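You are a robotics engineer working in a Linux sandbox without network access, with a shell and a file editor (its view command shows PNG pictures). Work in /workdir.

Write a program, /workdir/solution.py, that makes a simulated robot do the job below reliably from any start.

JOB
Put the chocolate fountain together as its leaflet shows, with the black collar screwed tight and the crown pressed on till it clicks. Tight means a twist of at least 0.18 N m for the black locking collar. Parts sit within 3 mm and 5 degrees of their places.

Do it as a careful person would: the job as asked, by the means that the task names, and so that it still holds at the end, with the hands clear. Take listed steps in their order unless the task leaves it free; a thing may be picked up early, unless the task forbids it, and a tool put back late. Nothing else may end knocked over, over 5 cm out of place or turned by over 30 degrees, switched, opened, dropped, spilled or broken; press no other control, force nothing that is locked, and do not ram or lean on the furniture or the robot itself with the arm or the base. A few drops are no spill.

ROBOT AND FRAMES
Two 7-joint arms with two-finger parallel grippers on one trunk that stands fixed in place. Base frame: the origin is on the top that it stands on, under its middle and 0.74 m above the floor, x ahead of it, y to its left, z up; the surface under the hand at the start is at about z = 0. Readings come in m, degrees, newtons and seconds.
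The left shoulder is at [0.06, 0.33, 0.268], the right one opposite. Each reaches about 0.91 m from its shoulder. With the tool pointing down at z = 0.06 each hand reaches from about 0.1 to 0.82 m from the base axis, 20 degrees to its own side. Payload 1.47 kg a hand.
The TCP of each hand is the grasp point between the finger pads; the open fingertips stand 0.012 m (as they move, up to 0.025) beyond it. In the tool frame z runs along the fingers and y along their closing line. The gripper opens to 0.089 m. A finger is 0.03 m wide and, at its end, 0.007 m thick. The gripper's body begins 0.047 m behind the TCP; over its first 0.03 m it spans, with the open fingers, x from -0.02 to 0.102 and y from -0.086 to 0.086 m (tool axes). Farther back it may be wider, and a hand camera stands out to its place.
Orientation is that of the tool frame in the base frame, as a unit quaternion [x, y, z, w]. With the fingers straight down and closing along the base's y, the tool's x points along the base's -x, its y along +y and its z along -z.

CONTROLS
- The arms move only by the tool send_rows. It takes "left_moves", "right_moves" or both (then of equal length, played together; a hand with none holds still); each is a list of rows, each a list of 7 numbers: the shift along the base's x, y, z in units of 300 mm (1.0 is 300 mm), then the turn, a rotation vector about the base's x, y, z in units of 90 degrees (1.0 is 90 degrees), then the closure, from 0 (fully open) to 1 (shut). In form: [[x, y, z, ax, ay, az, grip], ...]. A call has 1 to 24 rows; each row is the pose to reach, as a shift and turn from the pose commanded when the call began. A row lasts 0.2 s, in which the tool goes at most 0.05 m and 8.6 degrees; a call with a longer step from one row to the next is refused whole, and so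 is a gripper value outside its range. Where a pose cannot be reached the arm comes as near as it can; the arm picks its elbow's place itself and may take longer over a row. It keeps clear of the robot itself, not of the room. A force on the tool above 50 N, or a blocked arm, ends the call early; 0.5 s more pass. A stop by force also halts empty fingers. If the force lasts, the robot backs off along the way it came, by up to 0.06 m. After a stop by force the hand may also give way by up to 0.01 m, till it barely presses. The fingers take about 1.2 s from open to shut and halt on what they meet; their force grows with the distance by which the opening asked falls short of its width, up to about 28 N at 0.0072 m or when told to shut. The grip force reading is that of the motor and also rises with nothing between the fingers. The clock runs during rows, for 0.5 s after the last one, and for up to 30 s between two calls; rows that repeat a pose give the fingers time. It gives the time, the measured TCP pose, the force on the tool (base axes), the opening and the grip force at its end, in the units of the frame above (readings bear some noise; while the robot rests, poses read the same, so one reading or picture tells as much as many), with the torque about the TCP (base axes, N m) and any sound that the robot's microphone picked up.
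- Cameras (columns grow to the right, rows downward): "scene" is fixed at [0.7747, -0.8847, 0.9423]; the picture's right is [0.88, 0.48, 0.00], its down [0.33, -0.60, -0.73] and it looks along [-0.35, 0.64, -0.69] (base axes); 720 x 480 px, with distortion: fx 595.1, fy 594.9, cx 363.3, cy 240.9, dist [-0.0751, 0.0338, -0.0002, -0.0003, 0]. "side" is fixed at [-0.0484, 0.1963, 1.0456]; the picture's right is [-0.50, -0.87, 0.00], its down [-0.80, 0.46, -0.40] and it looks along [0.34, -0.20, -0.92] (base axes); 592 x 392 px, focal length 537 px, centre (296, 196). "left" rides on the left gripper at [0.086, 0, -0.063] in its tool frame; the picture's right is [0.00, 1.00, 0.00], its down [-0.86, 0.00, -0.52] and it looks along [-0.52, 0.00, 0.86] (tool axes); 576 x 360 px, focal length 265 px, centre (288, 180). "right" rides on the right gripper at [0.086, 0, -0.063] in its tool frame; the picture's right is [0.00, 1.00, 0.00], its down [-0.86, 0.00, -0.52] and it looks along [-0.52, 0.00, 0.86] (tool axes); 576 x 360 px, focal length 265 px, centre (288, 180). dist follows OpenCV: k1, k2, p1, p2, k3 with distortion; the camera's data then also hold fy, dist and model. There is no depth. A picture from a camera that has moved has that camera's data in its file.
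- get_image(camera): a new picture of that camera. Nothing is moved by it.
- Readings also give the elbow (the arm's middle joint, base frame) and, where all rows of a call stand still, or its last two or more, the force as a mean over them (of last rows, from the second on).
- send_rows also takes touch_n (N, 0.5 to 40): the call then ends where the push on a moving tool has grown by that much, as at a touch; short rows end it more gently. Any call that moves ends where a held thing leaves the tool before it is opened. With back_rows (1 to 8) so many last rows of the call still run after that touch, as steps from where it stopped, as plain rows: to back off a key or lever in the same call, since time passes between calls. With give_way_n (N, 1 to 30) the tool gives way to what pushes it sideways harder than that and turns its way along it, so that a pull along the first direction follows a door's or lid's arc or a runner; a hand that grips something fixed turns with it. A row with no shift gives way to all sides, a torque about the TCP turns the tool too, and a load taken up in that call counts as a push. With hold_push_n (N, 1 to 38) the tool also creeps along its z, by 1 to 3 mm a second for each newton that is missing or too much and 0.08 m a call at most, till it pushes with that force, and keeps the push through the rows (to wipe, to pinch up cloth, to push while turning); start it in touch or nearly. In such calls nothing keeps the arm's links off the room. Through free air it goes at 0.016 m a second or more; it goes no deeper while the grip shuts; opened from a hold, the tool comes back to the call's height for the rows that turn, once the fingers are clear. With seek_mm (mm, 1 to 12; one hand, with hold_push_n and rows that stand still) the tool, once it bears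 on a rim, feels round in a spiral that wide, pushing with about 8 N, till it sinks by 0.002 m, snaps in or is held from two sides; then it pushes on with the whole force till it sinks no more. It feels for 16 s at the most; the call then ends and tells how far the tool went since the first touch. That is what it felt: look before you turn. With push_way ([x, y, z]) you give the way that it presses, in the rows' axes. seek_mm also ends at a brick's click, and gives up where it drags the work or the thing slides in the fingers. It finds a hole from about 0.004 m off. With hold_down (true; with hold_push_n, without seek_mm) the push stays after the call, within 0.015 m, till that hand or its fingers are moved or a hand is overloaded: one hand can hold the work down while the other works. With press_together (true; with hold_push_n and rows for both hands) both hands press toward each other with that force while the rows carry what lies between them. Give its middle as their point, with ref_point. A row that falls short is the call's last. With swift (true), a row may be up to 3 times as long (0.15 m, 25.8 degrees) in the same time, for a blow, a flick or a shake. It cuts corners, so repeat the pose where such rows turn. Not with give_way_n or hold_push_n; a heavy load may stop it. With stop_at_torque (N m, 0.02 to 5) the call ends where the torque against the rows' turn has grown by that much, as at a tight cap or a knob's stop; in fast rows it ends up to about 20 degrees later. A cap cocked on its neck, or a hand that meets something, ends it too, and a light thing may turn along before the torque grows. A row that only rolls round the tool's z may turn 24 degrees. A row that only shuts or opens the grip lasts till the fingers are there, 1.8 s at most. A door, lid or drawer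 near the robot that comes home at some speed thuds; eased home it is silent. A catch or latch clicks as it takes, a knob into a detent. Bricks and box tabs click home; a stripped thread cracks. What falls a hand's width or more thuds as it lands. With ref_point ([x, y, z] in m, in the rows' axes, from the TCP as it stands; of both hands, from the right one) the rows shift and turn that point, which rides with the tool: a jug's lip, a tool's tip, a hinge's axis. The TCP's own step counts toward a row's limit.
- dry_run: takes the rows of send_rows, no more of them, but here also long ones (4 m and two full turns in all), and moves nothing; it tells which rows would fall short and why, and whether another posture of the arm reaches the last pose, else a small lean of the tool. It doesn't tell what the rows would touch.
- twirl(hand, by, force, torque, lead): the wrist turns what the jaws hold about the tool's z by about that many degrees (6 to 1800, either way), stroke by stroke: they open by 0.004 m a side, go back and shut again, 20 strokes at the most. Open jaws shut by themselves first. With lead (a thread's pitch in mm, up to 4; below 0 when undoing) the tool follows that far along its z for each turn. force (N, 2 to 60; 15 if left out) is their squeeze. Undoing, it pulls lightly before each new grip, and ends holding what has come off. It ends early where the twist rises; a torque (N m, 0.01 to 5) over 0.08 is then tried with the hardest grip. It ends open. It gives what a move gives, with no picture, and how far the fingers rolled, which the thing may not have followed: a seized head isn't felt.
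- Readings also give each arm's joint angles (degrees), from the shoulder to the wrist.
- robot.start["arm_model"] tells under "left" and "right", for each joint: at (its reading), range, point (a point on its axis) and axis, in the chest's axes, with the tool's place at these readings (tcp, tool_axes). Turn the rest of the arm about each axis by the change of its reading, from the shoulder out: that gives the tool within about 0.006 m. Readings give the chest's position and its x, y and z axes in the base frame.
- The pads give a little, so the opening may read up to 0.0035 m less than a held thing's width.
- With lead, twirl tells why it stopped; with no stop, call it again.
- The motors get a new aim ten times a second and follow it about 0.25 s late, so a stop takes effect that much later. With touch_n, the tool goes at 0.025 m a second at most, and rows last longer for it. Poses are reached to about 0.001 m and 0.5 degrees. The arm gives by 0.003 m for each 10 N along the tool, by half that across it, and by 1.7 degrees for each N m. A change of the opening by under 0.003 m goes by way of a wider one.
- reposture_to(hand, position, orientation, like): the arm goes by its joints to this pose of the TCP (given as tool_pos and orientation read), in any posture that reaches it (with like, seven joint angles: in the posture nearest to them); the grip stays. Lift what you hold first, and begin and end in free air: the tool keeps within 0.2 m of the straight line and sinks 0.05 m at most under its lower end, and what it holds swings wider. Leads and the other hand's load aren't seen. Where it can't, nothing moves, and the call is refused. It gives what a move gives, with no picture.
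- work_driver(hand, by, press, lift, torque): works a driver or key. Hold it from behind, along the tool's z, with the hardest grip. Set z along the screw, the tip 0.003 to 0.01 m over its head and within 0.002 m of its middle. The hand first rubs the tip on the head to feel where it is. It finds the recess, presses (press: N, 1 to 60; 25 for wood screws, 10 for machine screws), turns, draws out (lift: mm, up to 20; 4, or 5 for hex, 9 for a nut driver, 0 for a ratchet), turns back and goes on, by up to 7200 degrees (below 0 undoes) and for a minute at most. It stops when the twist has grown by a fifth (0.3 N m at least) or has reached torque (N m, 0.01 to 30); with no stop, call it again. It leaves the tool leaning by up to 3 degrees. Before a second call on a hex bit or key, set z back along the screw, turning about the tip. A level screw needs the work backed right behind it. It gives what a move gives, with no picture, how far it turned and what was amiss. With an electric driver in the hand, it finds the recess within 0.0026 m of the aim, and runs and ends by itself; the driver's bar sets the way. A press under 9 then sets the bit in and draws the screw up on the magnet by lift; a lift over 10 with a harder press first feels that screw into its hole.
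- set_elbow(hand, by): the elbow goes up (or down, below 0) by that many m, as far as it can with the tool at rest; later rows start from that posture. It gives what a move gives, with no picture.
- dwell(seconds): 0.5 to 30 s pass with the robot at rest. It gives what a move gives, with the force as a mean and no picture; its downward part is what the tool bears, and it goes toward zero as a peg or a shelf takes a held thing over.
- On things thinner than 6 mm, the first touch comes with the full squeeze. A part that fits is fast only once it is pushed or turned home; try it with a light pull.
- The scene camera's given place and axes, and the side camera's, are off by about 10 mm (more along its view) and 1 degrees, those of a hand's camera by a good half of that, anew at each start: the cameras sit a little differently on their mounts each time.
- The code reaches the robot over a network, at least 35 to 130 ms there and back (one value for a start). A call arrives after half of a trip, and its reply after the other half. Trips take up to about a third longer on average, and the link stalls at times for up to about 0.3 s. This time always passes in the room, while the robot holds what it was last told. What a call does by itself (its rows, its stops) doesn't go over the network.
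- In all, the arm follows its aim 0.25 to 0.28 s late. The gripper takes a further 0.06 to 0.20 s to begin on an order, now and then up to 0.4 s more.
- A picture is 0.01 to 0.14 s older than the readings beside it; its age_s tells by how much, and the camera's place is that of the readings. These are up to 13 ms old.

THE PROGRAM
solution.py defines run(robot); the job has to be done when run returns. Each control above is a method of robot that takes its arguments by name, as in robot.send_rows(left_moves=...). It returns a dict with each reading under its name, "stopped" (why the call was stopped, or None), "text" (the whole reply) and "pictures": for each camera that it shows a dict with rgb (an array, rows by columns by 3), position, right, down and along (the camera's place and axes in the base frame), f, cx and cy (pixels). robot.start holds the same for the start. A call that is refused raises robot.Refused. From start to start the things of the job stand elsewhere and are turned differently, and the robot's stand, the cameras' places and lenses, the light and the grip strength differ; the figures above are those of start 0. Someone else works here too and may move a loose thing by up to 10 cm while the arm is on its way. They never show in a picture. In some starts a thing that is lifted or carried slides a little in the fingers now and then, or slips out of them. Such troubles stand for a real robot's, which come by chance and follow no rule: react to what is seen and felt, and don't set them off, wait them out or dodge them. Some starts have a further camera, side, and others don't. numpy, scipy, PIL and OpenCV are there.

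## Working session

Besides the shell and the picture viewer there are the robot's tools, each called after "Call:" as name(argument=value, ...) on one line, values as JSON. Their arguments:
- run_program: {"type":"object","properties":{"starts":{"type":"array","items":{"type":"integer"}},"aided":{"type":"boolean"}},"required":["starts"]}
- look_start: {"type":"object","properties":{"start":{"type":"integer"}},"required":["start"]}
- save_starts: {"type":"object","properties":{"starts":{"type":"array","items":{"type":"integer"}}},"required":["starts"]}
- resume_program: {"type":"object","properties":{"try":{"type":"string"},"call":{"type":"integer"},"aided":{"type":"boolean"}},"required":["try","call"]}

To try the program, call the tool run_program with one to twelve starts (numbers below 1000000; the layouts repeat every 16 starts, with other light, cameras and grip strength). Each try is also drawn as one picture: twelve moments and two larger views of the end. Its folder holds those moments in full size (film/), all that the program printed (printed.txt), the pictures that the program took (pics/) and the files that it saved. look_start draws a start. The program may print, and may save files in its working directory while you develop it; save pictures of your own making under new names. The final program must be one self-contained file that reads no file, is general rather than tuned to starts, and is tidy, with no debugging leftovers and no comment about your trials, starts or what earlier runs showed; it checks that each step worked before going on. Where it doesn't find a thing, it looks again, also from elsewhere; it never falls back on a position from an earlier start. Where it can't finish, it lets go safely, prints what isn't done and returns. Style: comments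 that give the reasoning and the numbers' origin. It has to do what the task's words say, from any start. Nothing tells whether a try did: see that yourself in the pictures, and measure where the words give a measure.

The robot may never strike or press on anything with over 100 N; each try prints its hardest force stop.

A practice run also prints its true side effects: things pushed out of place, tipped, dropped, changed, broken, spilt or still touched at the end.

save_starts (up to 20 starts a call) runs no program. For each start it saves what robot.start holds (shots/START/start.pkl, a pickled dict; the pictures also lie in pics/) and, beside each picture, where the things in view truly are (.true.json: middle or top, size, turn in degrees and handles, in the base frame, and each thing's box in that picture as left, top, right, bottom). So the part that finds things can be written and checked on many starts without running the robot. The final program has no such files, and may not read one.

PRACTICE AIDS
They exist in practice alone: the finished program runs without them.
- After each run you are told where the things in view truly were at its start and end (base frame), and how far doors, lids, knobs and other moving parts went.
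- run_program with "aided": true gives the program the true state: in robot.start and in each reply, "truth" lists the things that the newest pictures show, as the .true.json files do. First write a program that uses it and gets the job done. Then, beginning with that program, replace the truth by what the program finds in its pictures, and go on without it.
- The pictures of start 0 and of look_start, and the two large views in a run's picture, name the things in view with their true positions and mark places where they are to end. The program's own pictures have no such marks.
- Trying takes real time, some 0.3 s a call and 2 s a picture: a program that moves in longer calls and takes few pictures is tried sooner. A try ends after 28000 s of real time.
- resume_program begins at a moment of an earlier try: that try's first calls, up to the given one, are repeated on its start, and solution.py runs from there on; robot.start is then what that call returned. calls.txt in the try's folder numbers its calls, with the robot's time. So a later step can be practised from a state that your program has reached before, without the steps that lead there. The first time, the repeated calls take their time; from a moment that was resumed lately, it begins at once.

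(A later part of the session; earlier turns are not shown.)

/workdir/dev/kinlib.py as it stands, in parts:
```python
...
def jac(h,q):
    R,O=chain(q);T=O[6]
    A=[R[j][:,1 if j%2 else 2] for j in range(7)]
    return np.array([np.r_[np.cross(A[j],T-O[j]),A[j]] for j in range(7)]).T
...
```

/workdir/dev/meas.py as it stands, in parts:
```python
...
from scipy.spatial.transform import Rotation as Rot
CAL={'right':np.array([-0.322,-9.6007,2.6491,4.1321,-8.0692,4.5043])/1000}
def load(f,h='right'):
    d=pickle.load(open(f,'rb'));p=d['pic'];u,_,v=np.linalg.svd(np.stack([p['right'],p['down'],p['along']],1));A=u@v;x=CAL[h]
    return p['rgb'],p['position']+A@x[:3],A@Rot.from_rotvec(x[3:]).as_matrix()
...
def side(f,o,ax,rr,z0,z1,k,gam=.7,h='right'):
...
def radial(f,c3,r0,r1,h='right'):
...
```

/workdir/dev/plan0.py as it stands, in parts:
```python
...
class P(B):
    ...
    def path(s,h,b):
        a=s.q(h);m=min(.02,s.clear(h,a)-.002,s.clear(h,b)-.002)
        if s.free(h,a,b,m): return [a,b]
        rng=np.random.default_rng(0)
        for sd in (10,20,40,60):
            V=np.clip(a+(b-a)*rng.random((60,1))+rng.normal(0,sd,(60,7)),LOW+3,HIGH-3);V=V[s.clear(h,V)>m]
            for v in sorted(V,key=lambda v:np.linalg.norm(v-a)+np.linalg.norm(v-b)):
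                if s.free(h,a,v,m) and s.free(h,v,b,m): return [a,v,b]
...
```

View /workdir/dev/v.png

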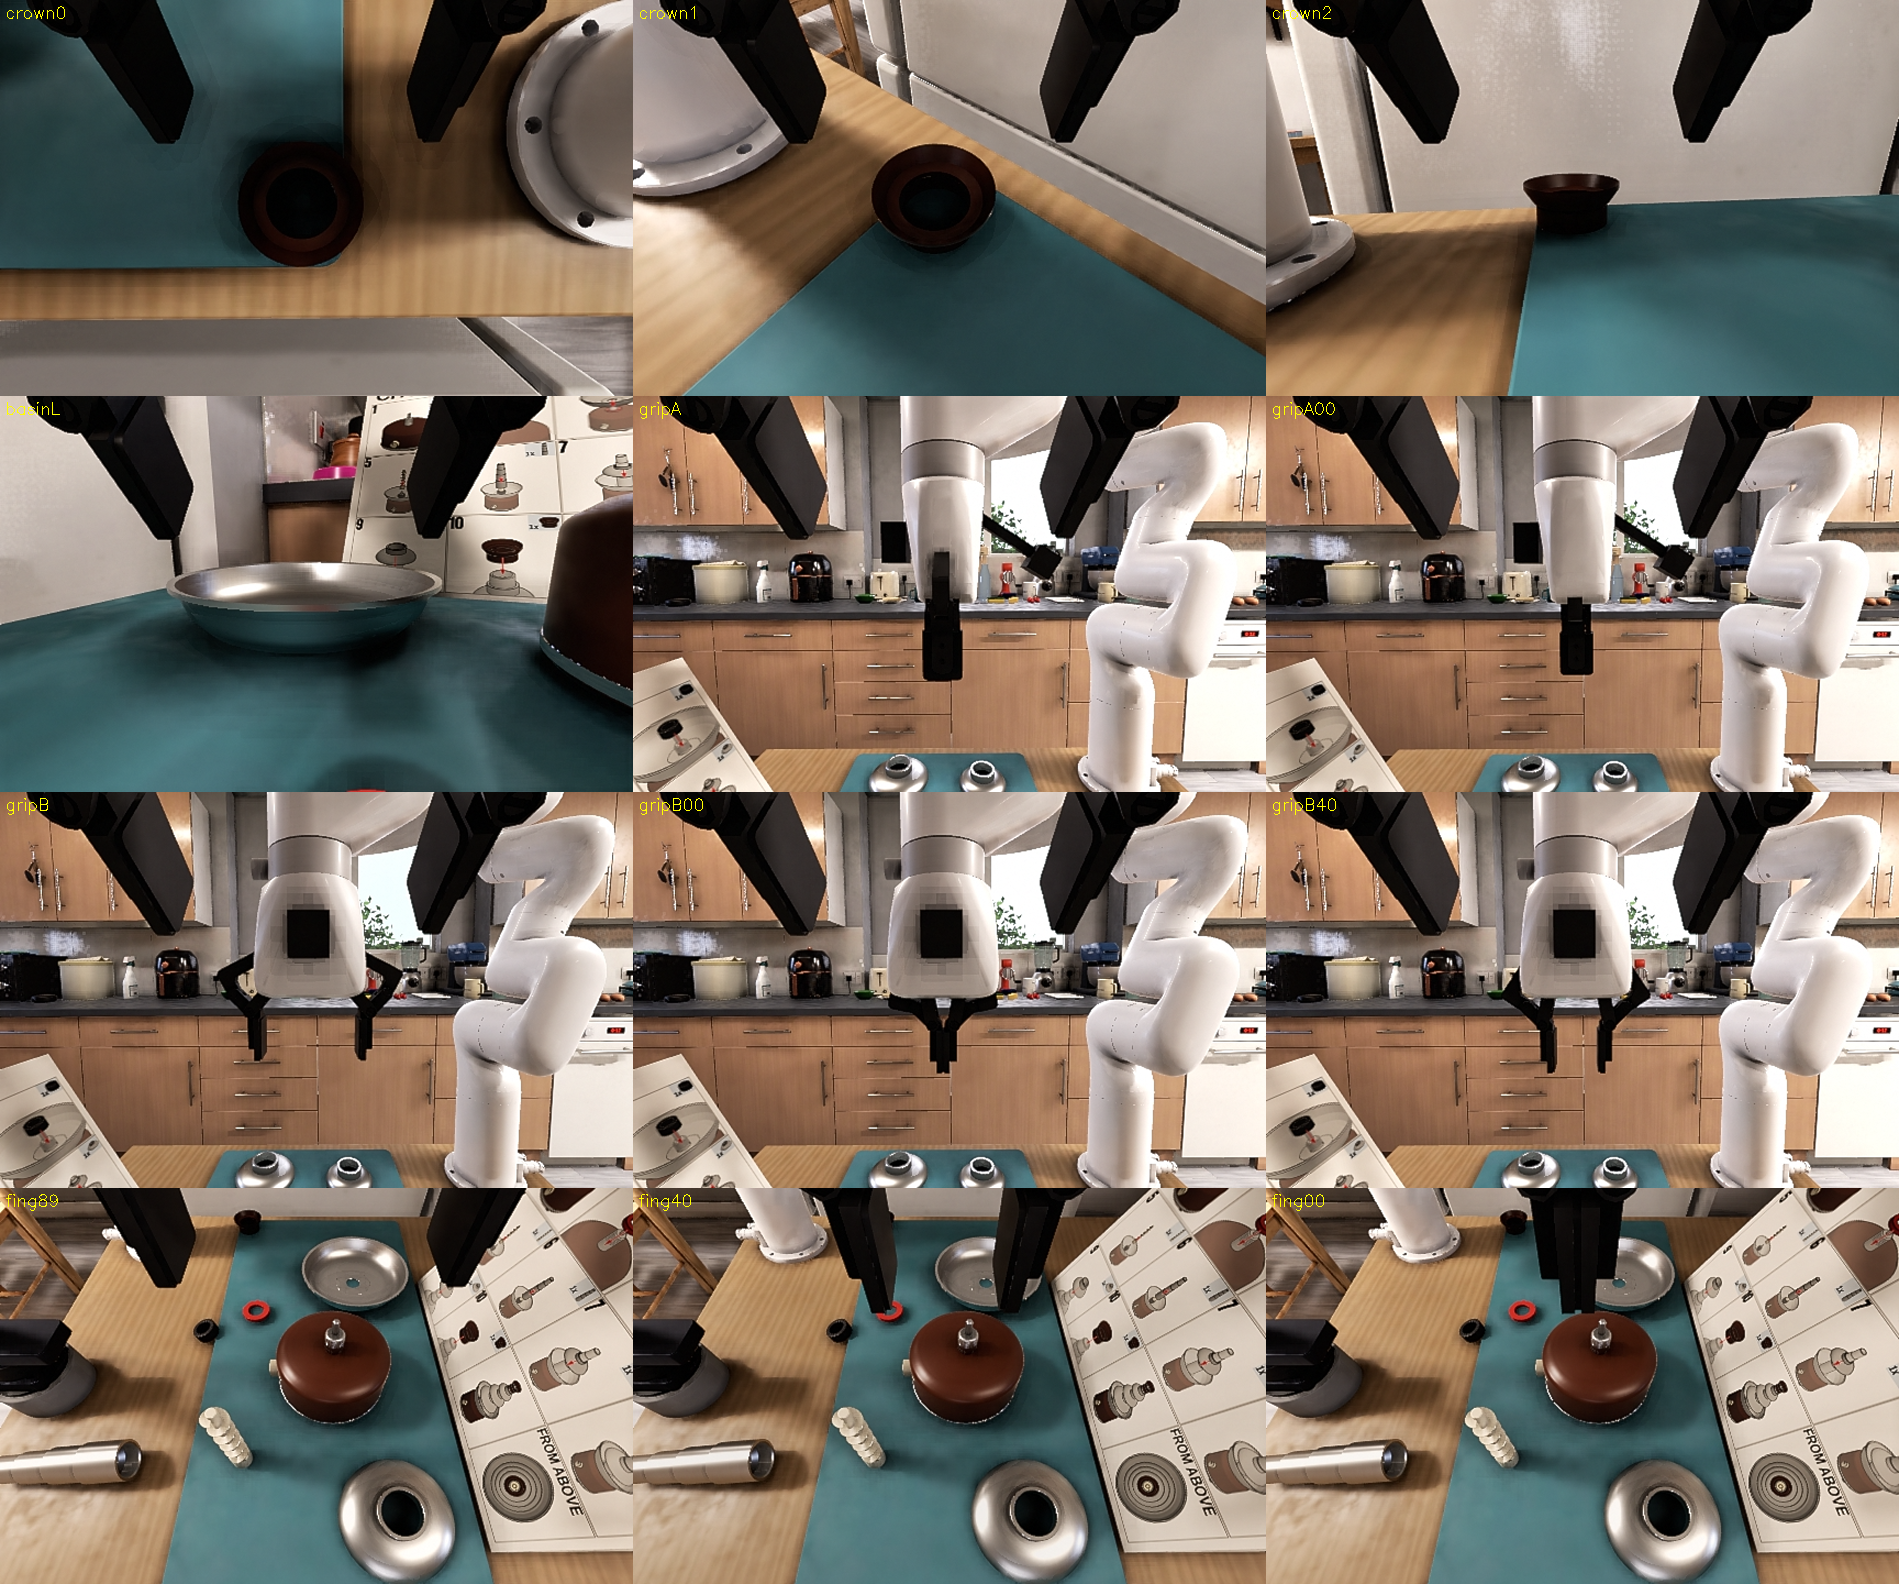

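```bash
cd /workdir; cat > dev/cal1.py <<'E'
import pickle,glob,sys,numpy as np,cv2,itertools
from scipy.spatial.transform import Rotation as Rot
from scipy.optimize import least_squares
sys.path.insert(0,'dev');from kin import fk
np.set_printoptions(precision=2,suppress=True,linewidth=160)
h=sys.argv[1];F=sys.argv[2:];D=[pickle.load(open(f,'rb')) for f in F]
def axes(p):
    u,_,v=np.linalg.svd(np.stack([p['right'],p['down'],p['along']],1));return u@v
M0=Rot.from_euler('xyz',[-31.15,0,90],degrees=True).as_matrix()
Ac=np.array([axes(d['pic']) for d in D]);Pc=np.array([d['pic']['position'] for d in D])
Rt=np.array([Rot.from_quat(d['last'][h+'_orientation']).as_matrix() for d in D]);Pt=np.array([d['last'][h+'_tool_pos'] for d in D])
Rc=Ac@M0.T
A=np.concatenate([np.hstack([R,np.eye(3)]) for R in Rc]);y=(Pc-Pt).ravel()*1000;x=np.linalg.lstsq(A,y,rcond=None)[0];print('mount, world bias',x,'rms',(A@x-y).std())
for f,e,a,b,p in zip(F,(A@x-y).reshape(-1,3),Rc,Rt,Pt): print(f.split('/')[-1],p,e,Rot.from_matrix(a@b.T).as_rotvec(degrees=True))
sift=cv2.SIFT_create(contrastThreshold=.02);K=[]
for d in D:
    g=cv2.cvtColor(d['pic']['rgb'],cv2.COLOR_RGB2GRAY);m=np.full(g.shape,255,np.uint8);m[225:,100:215]=0;m[225:,365:470]=0;m[300:,60:520]=0
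    k,de=sift.detectAndCompute(g,m);K.append((np.array([x.pt for x in k])-.25,de))
def rays(x,i,uv):
    n=(uv-[288+x[7],180+x[8]])/(264.7+x[6]);n=n*(1+x[9]*(n*n).sum(1))[:,None]
    d=np.c_[n,np.ones(len(n))]@Rot.from_rotvec(x[3:6]/1000).as_matrix().T
    d=np.einsum('nij,nj->ni',As[i],d);return Ps[i]+As[i]@(x[:3]/1000),d/np.linalg.norm(d,axis=1)[:,None]
def res(x,M,full=False):
    a,u=rays(x,M[:,0].astype(int),M[:,2:4]);b,v=rays(x,M[:,1].astype(int),M[:,4:6])
    n=np.cross(u,v);nn=np.linalg.norm(n,axis=1);w=b-a
    s=(np.cross(w,v)*n).sum(1)/nn**2;t=(np.cross(w,u)*n).sum(1)/nn**2
    e=(w*n).sum(1)/nn/np.hypot(s,t)*265
    return (e,s,t,a+u*s[:,None]) if full else e
M=[];bf=cv2.BFMatcher()
for i,j in itertools.combinations(range(len(D)),2):
    if np.linalg.norm(Pc[i]-Pc[j])<.03: continue
    m=[a for a,b in bf.knnMatch(K[i][1],K[j][1],k=2) if a.distance<.7*b.distance]
    if len(m)>=8: M+=[[i,j,*K[i][0][a.queryIdx],*K[j][0][a.trainIdx]] for a in m]
As,Ps=Ac,Pc
M=np.array(M);x=np.zeros(10);e,s,t,X=res(x,M,True);M=M[(s>.05)&(t>.05)&(np.abs(e)<12)];print(len(M))
for nm,As,Ps in (('cam',Ac,Pc),('tcp',Rt@M0,Pt+Rt@[.086,0,-.063])):
 for free in (6,9):
  x=np.zeros(10)
  for sc in (3,1,.4):
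    r=least_squares(lambda y:res(np.r_[y,np.zeros(10-free)],M),x[:free],loss='cauchy',f_scale=sc);x[:free]=r.x
  e=res(x,M);print(nm,x,'%.3f %.3f'%(np.median(np.abs(e)),(np.abs(e)<.5).mean()),np.sqrt(np.diag(np.linalg.inv(r.jac.T@r.jac)))*.3)
E
python3 dev/cal1.py right runs/004_start0/*.pkl runs/005_start0/cal_right*.pkl runs/005_start0/fing89.pkl runs/002_start0/*.pkl;  python3 dev/cal1.py left runs/005_start0/{cal_left*,crown*,basinL,gripA}.pkl
```

```text
mount, world bias [ 86.25   0.05 -63.06   0.31  -0.05   0.06] rms 0.2090255499044055
auger0.pkl [ 0.28 -0.15  0.13] [-0.3   0.   -0.19] [-0.01  0.03  0.09]
auger1.pkl [ 0.33 -0.18  0.14] [ 0.08 -0.06 -0.15] [-0.1   0.06 -0.01]
auger2.pkl [ 0.29 -0.07  0.14] [0.02 0.05 0.1 ] [-0.02 -0.01  0.13]
base0.pkl [ 0.37 -0.02  0.16] [-0.15  0.2  -0.05] [0.03 0.07 0.09]
base1.pkl [0.39 0.01 0.18] [ 0.5  -0.12 -0.35] [-0.27  0.    0.07]
base2.pkl [0.39 0.04 0.16] [-0.18 -0.49 -0.15] [ 0.01 -0.06  0.04]
base3.pkl [ 0.37 -0.06  0.16] [-0.02 -0.39  0.1 ] [0.   0.01 0.11]
basin0.pkl [0.43 0.16 0.19] [ 0.12 -0.03  0.12] [-0.    0.04  0.08]
basin1.pkl [0.41 0.16 0.13] [ 0.19 -0.18 -0.19] [-0.   -0.15  0.1 ]
basin2.pkl [0.45 0.09 0.15] [ 0.14  0.05 -0.23] [-0.02  0.03  0.2 ]
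collar0.pkl [0.2  0.11 0.06] [-0.3   0.56 -0.03] [-0.02 -0.09  0.  ]
collar1.pkl [0.23 0.12 0.05] [-0.47  0.38 -0.13] [-0.11 -0.04 -0.08]
collar2.pkl [0.21 0.03 0.1 ] [ 0.12 -0.31  0.01] [ 0.05 -0.04  0.21]
large0.pkl [ 0.46 -0.17  0.09] [0.26 0.1  0.18] [-0.05 -0.05  0.14]
large1.pkl [ 0.48 -0.15  0.08] [ 0.23 -0.3   0.01] [-0.06 -0.03  0.1 ]
medium0.pkl [ 0.46 -0.32  0.08] [-0.22 -0.23 -0.  ] [-0.04 -0.07  0.14]
medium1.pkl [ 0.48 -0.3   0.07] [-0.13  0.01  0.1 ] [0.01 0.07 0.07]
medium2.pkl [ 0.36 -0.33  0.1 ] [-0.13  0.24 -0.09] [-0.01  0.02  0.12]
ring0.pkl [0.28 0.15 0.07] [0.18 0.2  0.49] [-0.1  -0.04  0.2 ]
ring1.pkl [0.26 0.16 0.06] [ 0.04 -0.03  0.23] [-0.04 -0.06  0.06]
ring2.pkl [0.24 0.07 0.11] [ 0.15  0.1  -0.08] [-0.03 -0.03  0.02]
small0.pkl [ 0.32 -0.3   0.07] [-0.29  0.09 -0.2 ] [-0.03 -0.05  0.09]
small1.pkl [ 0.33 -0.29  0.06] [ 0.02  0.05 -0.01] [-0.07  0.08  0.17]
small2.pkl [ 0.27 -0.36  0.09] [ 0.01  0.35 -0.07] [0.   0.05 0.09]
tower0.pkl [ 0.1  -0.09  0.09] [-0.12  0.13 -0.13] [-0.08  0.07  0.12]
tower1.pkl [ 0.05 -0.14  0.09] [ 0.24  0.21 -0.15] [ 0.01 -0.07  0.06]
tower2.pkl [ 0.13 -0.13  0.11] [-0.2  -0.01 -0.19] [ 0.   -0.1   0.05]
cal_right0.pkl [ 0.54 -0.06  0.27] [-0.13 -0.22  0.29] [0.04 0.04 0.06]
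cal_right1.pkl [ 0.47 -0.06  0.21] [-0.07 -0.16  0.11] [0.03 0.03 0.07]
cal_right2.pkl [ 0.53 -0.11  0.25] [ 0.05 -0.04  0.04] [-0.01  0.08  0.17]
cal_right3.pkl [ 0.49 -0.09  0.23] [-0.18 -0.47 -0.27] [-0.03  0.02  0.18]
cal_right4.pkl [ 0.49 -0.02  0.23] [ 0.29 -0.12  0.21] [-0.1  -0.11  0.15]
cal_right5.pkl [ 0.54 -0.04  0.26] [-0.03 -0.04  0.04] [0.02 0.09 0.19]
fing89.pkl [ 0.36 -0.12  0.3 ] [ 0.24 -0.02 -0.02] [-0.09  0.08  0.17]
leaf0.pkl [ 0.54 -0.11  0.27] [0.11 0.16 0.35] [-0.01 -0.02  0.14]
leaf1.pkl [ 0.54 -0.    0.27] [0.22 0.02 0.26] [0.03 0.07 0.09]
leaf2.pkl [0.54 0.11 0.27] [-0.05 -0.09 -0.33] [-0.11 -0.    0.15]
leaf3.pkl [0.53 0.11 0.2 ] [-0.07  0.63  0.2 ] [-0.08  0.09  0.12]
leaf4.pkl [ 0.52 -0.    0.18] [-0.23 -0.07  0.03] [-0.05  0.08  0.06]
leaf5.pkl [ 0.52 -0.11  0.17] [ 0.05 -0.17  0.16] [0.   0.05 0.05]
6487
cam [ 0.04 -9.76  1.87  1.72 -9.07  6.98  0.    0.    0.    0.  ] 0.187 0.797 [0.05 0.07 0.04 0.22 0.17 0.07]
cam [-0.31 -9.98  1.88  2.74 -9.6   6.87  0.04 -0.52 -0.51  0.  ] 0.183 0.797 [0.08 0.08 0.14 0.34 0.21 0.08 0.14 0.09 0.12]
tcp [ -0.62 -10.59   2.07   1.19  -6.28   5.03   0.     0.     0.     0.  ] 0.237 0.780 [0.06 0.07 0.04 0.25 0.19 0.08]
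tcp [ -1.47 -11.11   1.08   4.74  -7.49   4.7    1.15  -1.23  -1.53   0.  ] 0.213 0.786 [0.08 0.08 0.15 0.37 0.22 0.08 0.16 0.1  0.13]
mount, world bias [ 86.07   0.13 -63.17  -0.53   0.38  -1.14] rms 0.19528969762727516
cal_left0.pkl [0.54 0.06 0.27] [ 0.33 -0.1   0.37] [-0.04 -0.01  0.12]
cal_left1.pkl [0.47 0.06 0.21] [ 0.09 -0.13  0.  ] [-0.08  0.08  0.09]
cal_left2.pkl [0.53 0.11 0.25] [ 0.02 -0.05 -0.3 ] [ 0.02 -0.    0.09]
cal_left3.pkl [0.49 0.03 0.23] [-0.04 -0.35  0.16] [-0.13 -0.03  0.11]
cal_left4.pkl [0.49 0.1  0.23] [-0.02 -0.1  -0.11] [0.   0.01 0.06]
cal_left5.pkl [0.54 0.04 0.26] [-0.17 -0.03  0.36] [-0.02  0.13  0.16]
crown0.pkl [0.23 0.33 0.05] [ 0.04  0.31 -0.08] [-0.04  0.06  0.09]
crown1.pkl [0.22 0.38 0.07] [-0.2  -0.11 -0.05] [0.04 0.02 0.09]
crown2.pkl [0.23 0.32 0.08] [ 0.15  0.17 -0.36] [-0.11  0.05  0.17]
basinL.pkl [0.34 0.17 0.09] [-0.06  0.28  0.22] [-0.01  0.02  0.04]
gripA.pkl [0.36 0.05 0.41] [-0.12  0.12 -0.23] [-0.01  0.08  0.06]
945
cam [-5.67  2.77 -7.56 -1.56 -2.98  1.55  0.    0.    0.    0.  ] 0.196 0.808 [0.25 0.2  0.17 0.67 0.84 0.85]
cam [-5.52  2.66 -9.13 -1.15 -2.87  1.39  1.39  0.17 -0.22  0.  ] 0.189 0.808 [0.34 0.27 1.04 1.08 1.15 0.88 0.91 0.42 0.38]
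tcp [-5.62  3.1  -7.62 -0.32 -2.91  4.52  0.    0.    0.    0.  ] 0.175 0.812 [0.24 0.2  0.16 0.66 0.83 0.85]
tcp [-5.76  3.31 -9.79 -1.02 -2.81  4.21  1.93 -0.12  0.39  0.  ] 0.177 0.814 [0.35 0.26 1.06 1.1  1.17 0.87 0.92 0.42 0.38]
```

```bash
cd /workdir; python3 - <<'E'
s=open('dev/meas.py').read()
s=s.replace("CAL={'right':np.array([-0.322,-9.6007,2.6491,4.1321,-8.0692,4.5043])/1000}","CAL={'right':np.array([-0.15,-9.68,2.2,3,-8.5,5.8])/1000,'left':np.array([-5.67,2.77,-7.56,-1.56,-2.98,1.55])/1000}")
open('dev/meas.py','w').write(s)
import sys;sys.path.insert(0,'dev')
from meas import *
R='runs/004_start0/';S='runs/005_start0/'
A=[side(S+'crown2.pkl',(.231,.368,.009),(0,0,1),35,-12,38,9,.4,'left'),side(S+'basinL.pkl',(.43,.202,.009),(0,0,1),95,-20,55,6,.6,'left')]
Bb=[side(R+'medium2.pkl',(.445,-.326,.009),(0,0,1),60,-25,45,7),side(R+'base3.pkl',(.38,.002,.009),(0,0,1),80,20,90,6.5)]
C=[side(S+'gripA.pkl',(.36,-.12,.3),(0,0,1),115,-35,165,3.2,.5,'left'),side(S+'gripB40.pkl',(.36,-.12,.3),(0,0,1),90,-35,165,3.2,.5,'left'),side(S+'gripB.pkl',(.36,-.12,.3),(0,0,1),95,-35,165,3.2,.5,'left')]
rows=[]
for I in (A,Bb,C):
    H=max(i.shape[0] for i in I);r=np.hstack([np.pad(i,((0,H-i.shape[0]),(0,4),(0,0))) for i in I]);rows.append(np.pad(r,((0,4),(0,1950-r.shape[1]),(0,0))))
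cv2.imwrite('dev/v.png',np.vstack(rows))
radial(S+'crown0.pkl',(.231,.368,.033),10,30,'left')
radial(S+'crown1.pkl',(.231,.368,.033),10,30,'left')
radial(S+'crown0.pkl',(.231,.368,.022),10,25,'left')
radial(R+'small1.pkl',(.3,-.313,.037),12,30)
radial(R+'small0.pkl',(.3,-.313,.037),12,30)
E
```

```text
runs/005_start0/crown0.pkl (np.float64(-0.25), np.float64(0.0)) [(15.0, 4.4), (15.5, 3.9), (26.75, 15.7)]
runs/005_start0/crown1.pkl (np.float64(-0.5), np.float64(-0.25)) [(26.75, 42.6)]
runs/005_start0/crown0.pkl (np.float64(-0.25), np.float64(0.25)) [(16.75, 8.2), (22.5, 2.2)]
runs/004_start0/small1.pkl (np.float64(0.25), np.float64(0.0)) [(15.5, 5.0), (16.5, 83.5), (20.25, 31.9), (21.5, 5.7), (22.25, 6.1), (23.0, 6.7), (23.5, 6.4), (24.25, 4.6), (25.25, 7.3), (26.25, 4.9), (27.5, 5.2), (28.5, 7.3)]
runs/004_start0/small0.pkl (np.float64(0.25), np.float64(-0.25)) [(16.25, 58.8), (20.25, 20.4), (22.5, 4.1), (23.75, 2.9), (24.25, 2.4), (25.25, 3.8), (26.5, 2.2), (27.0, 2.3), (28.0, 2.3), (28.5, 2.1)]
```

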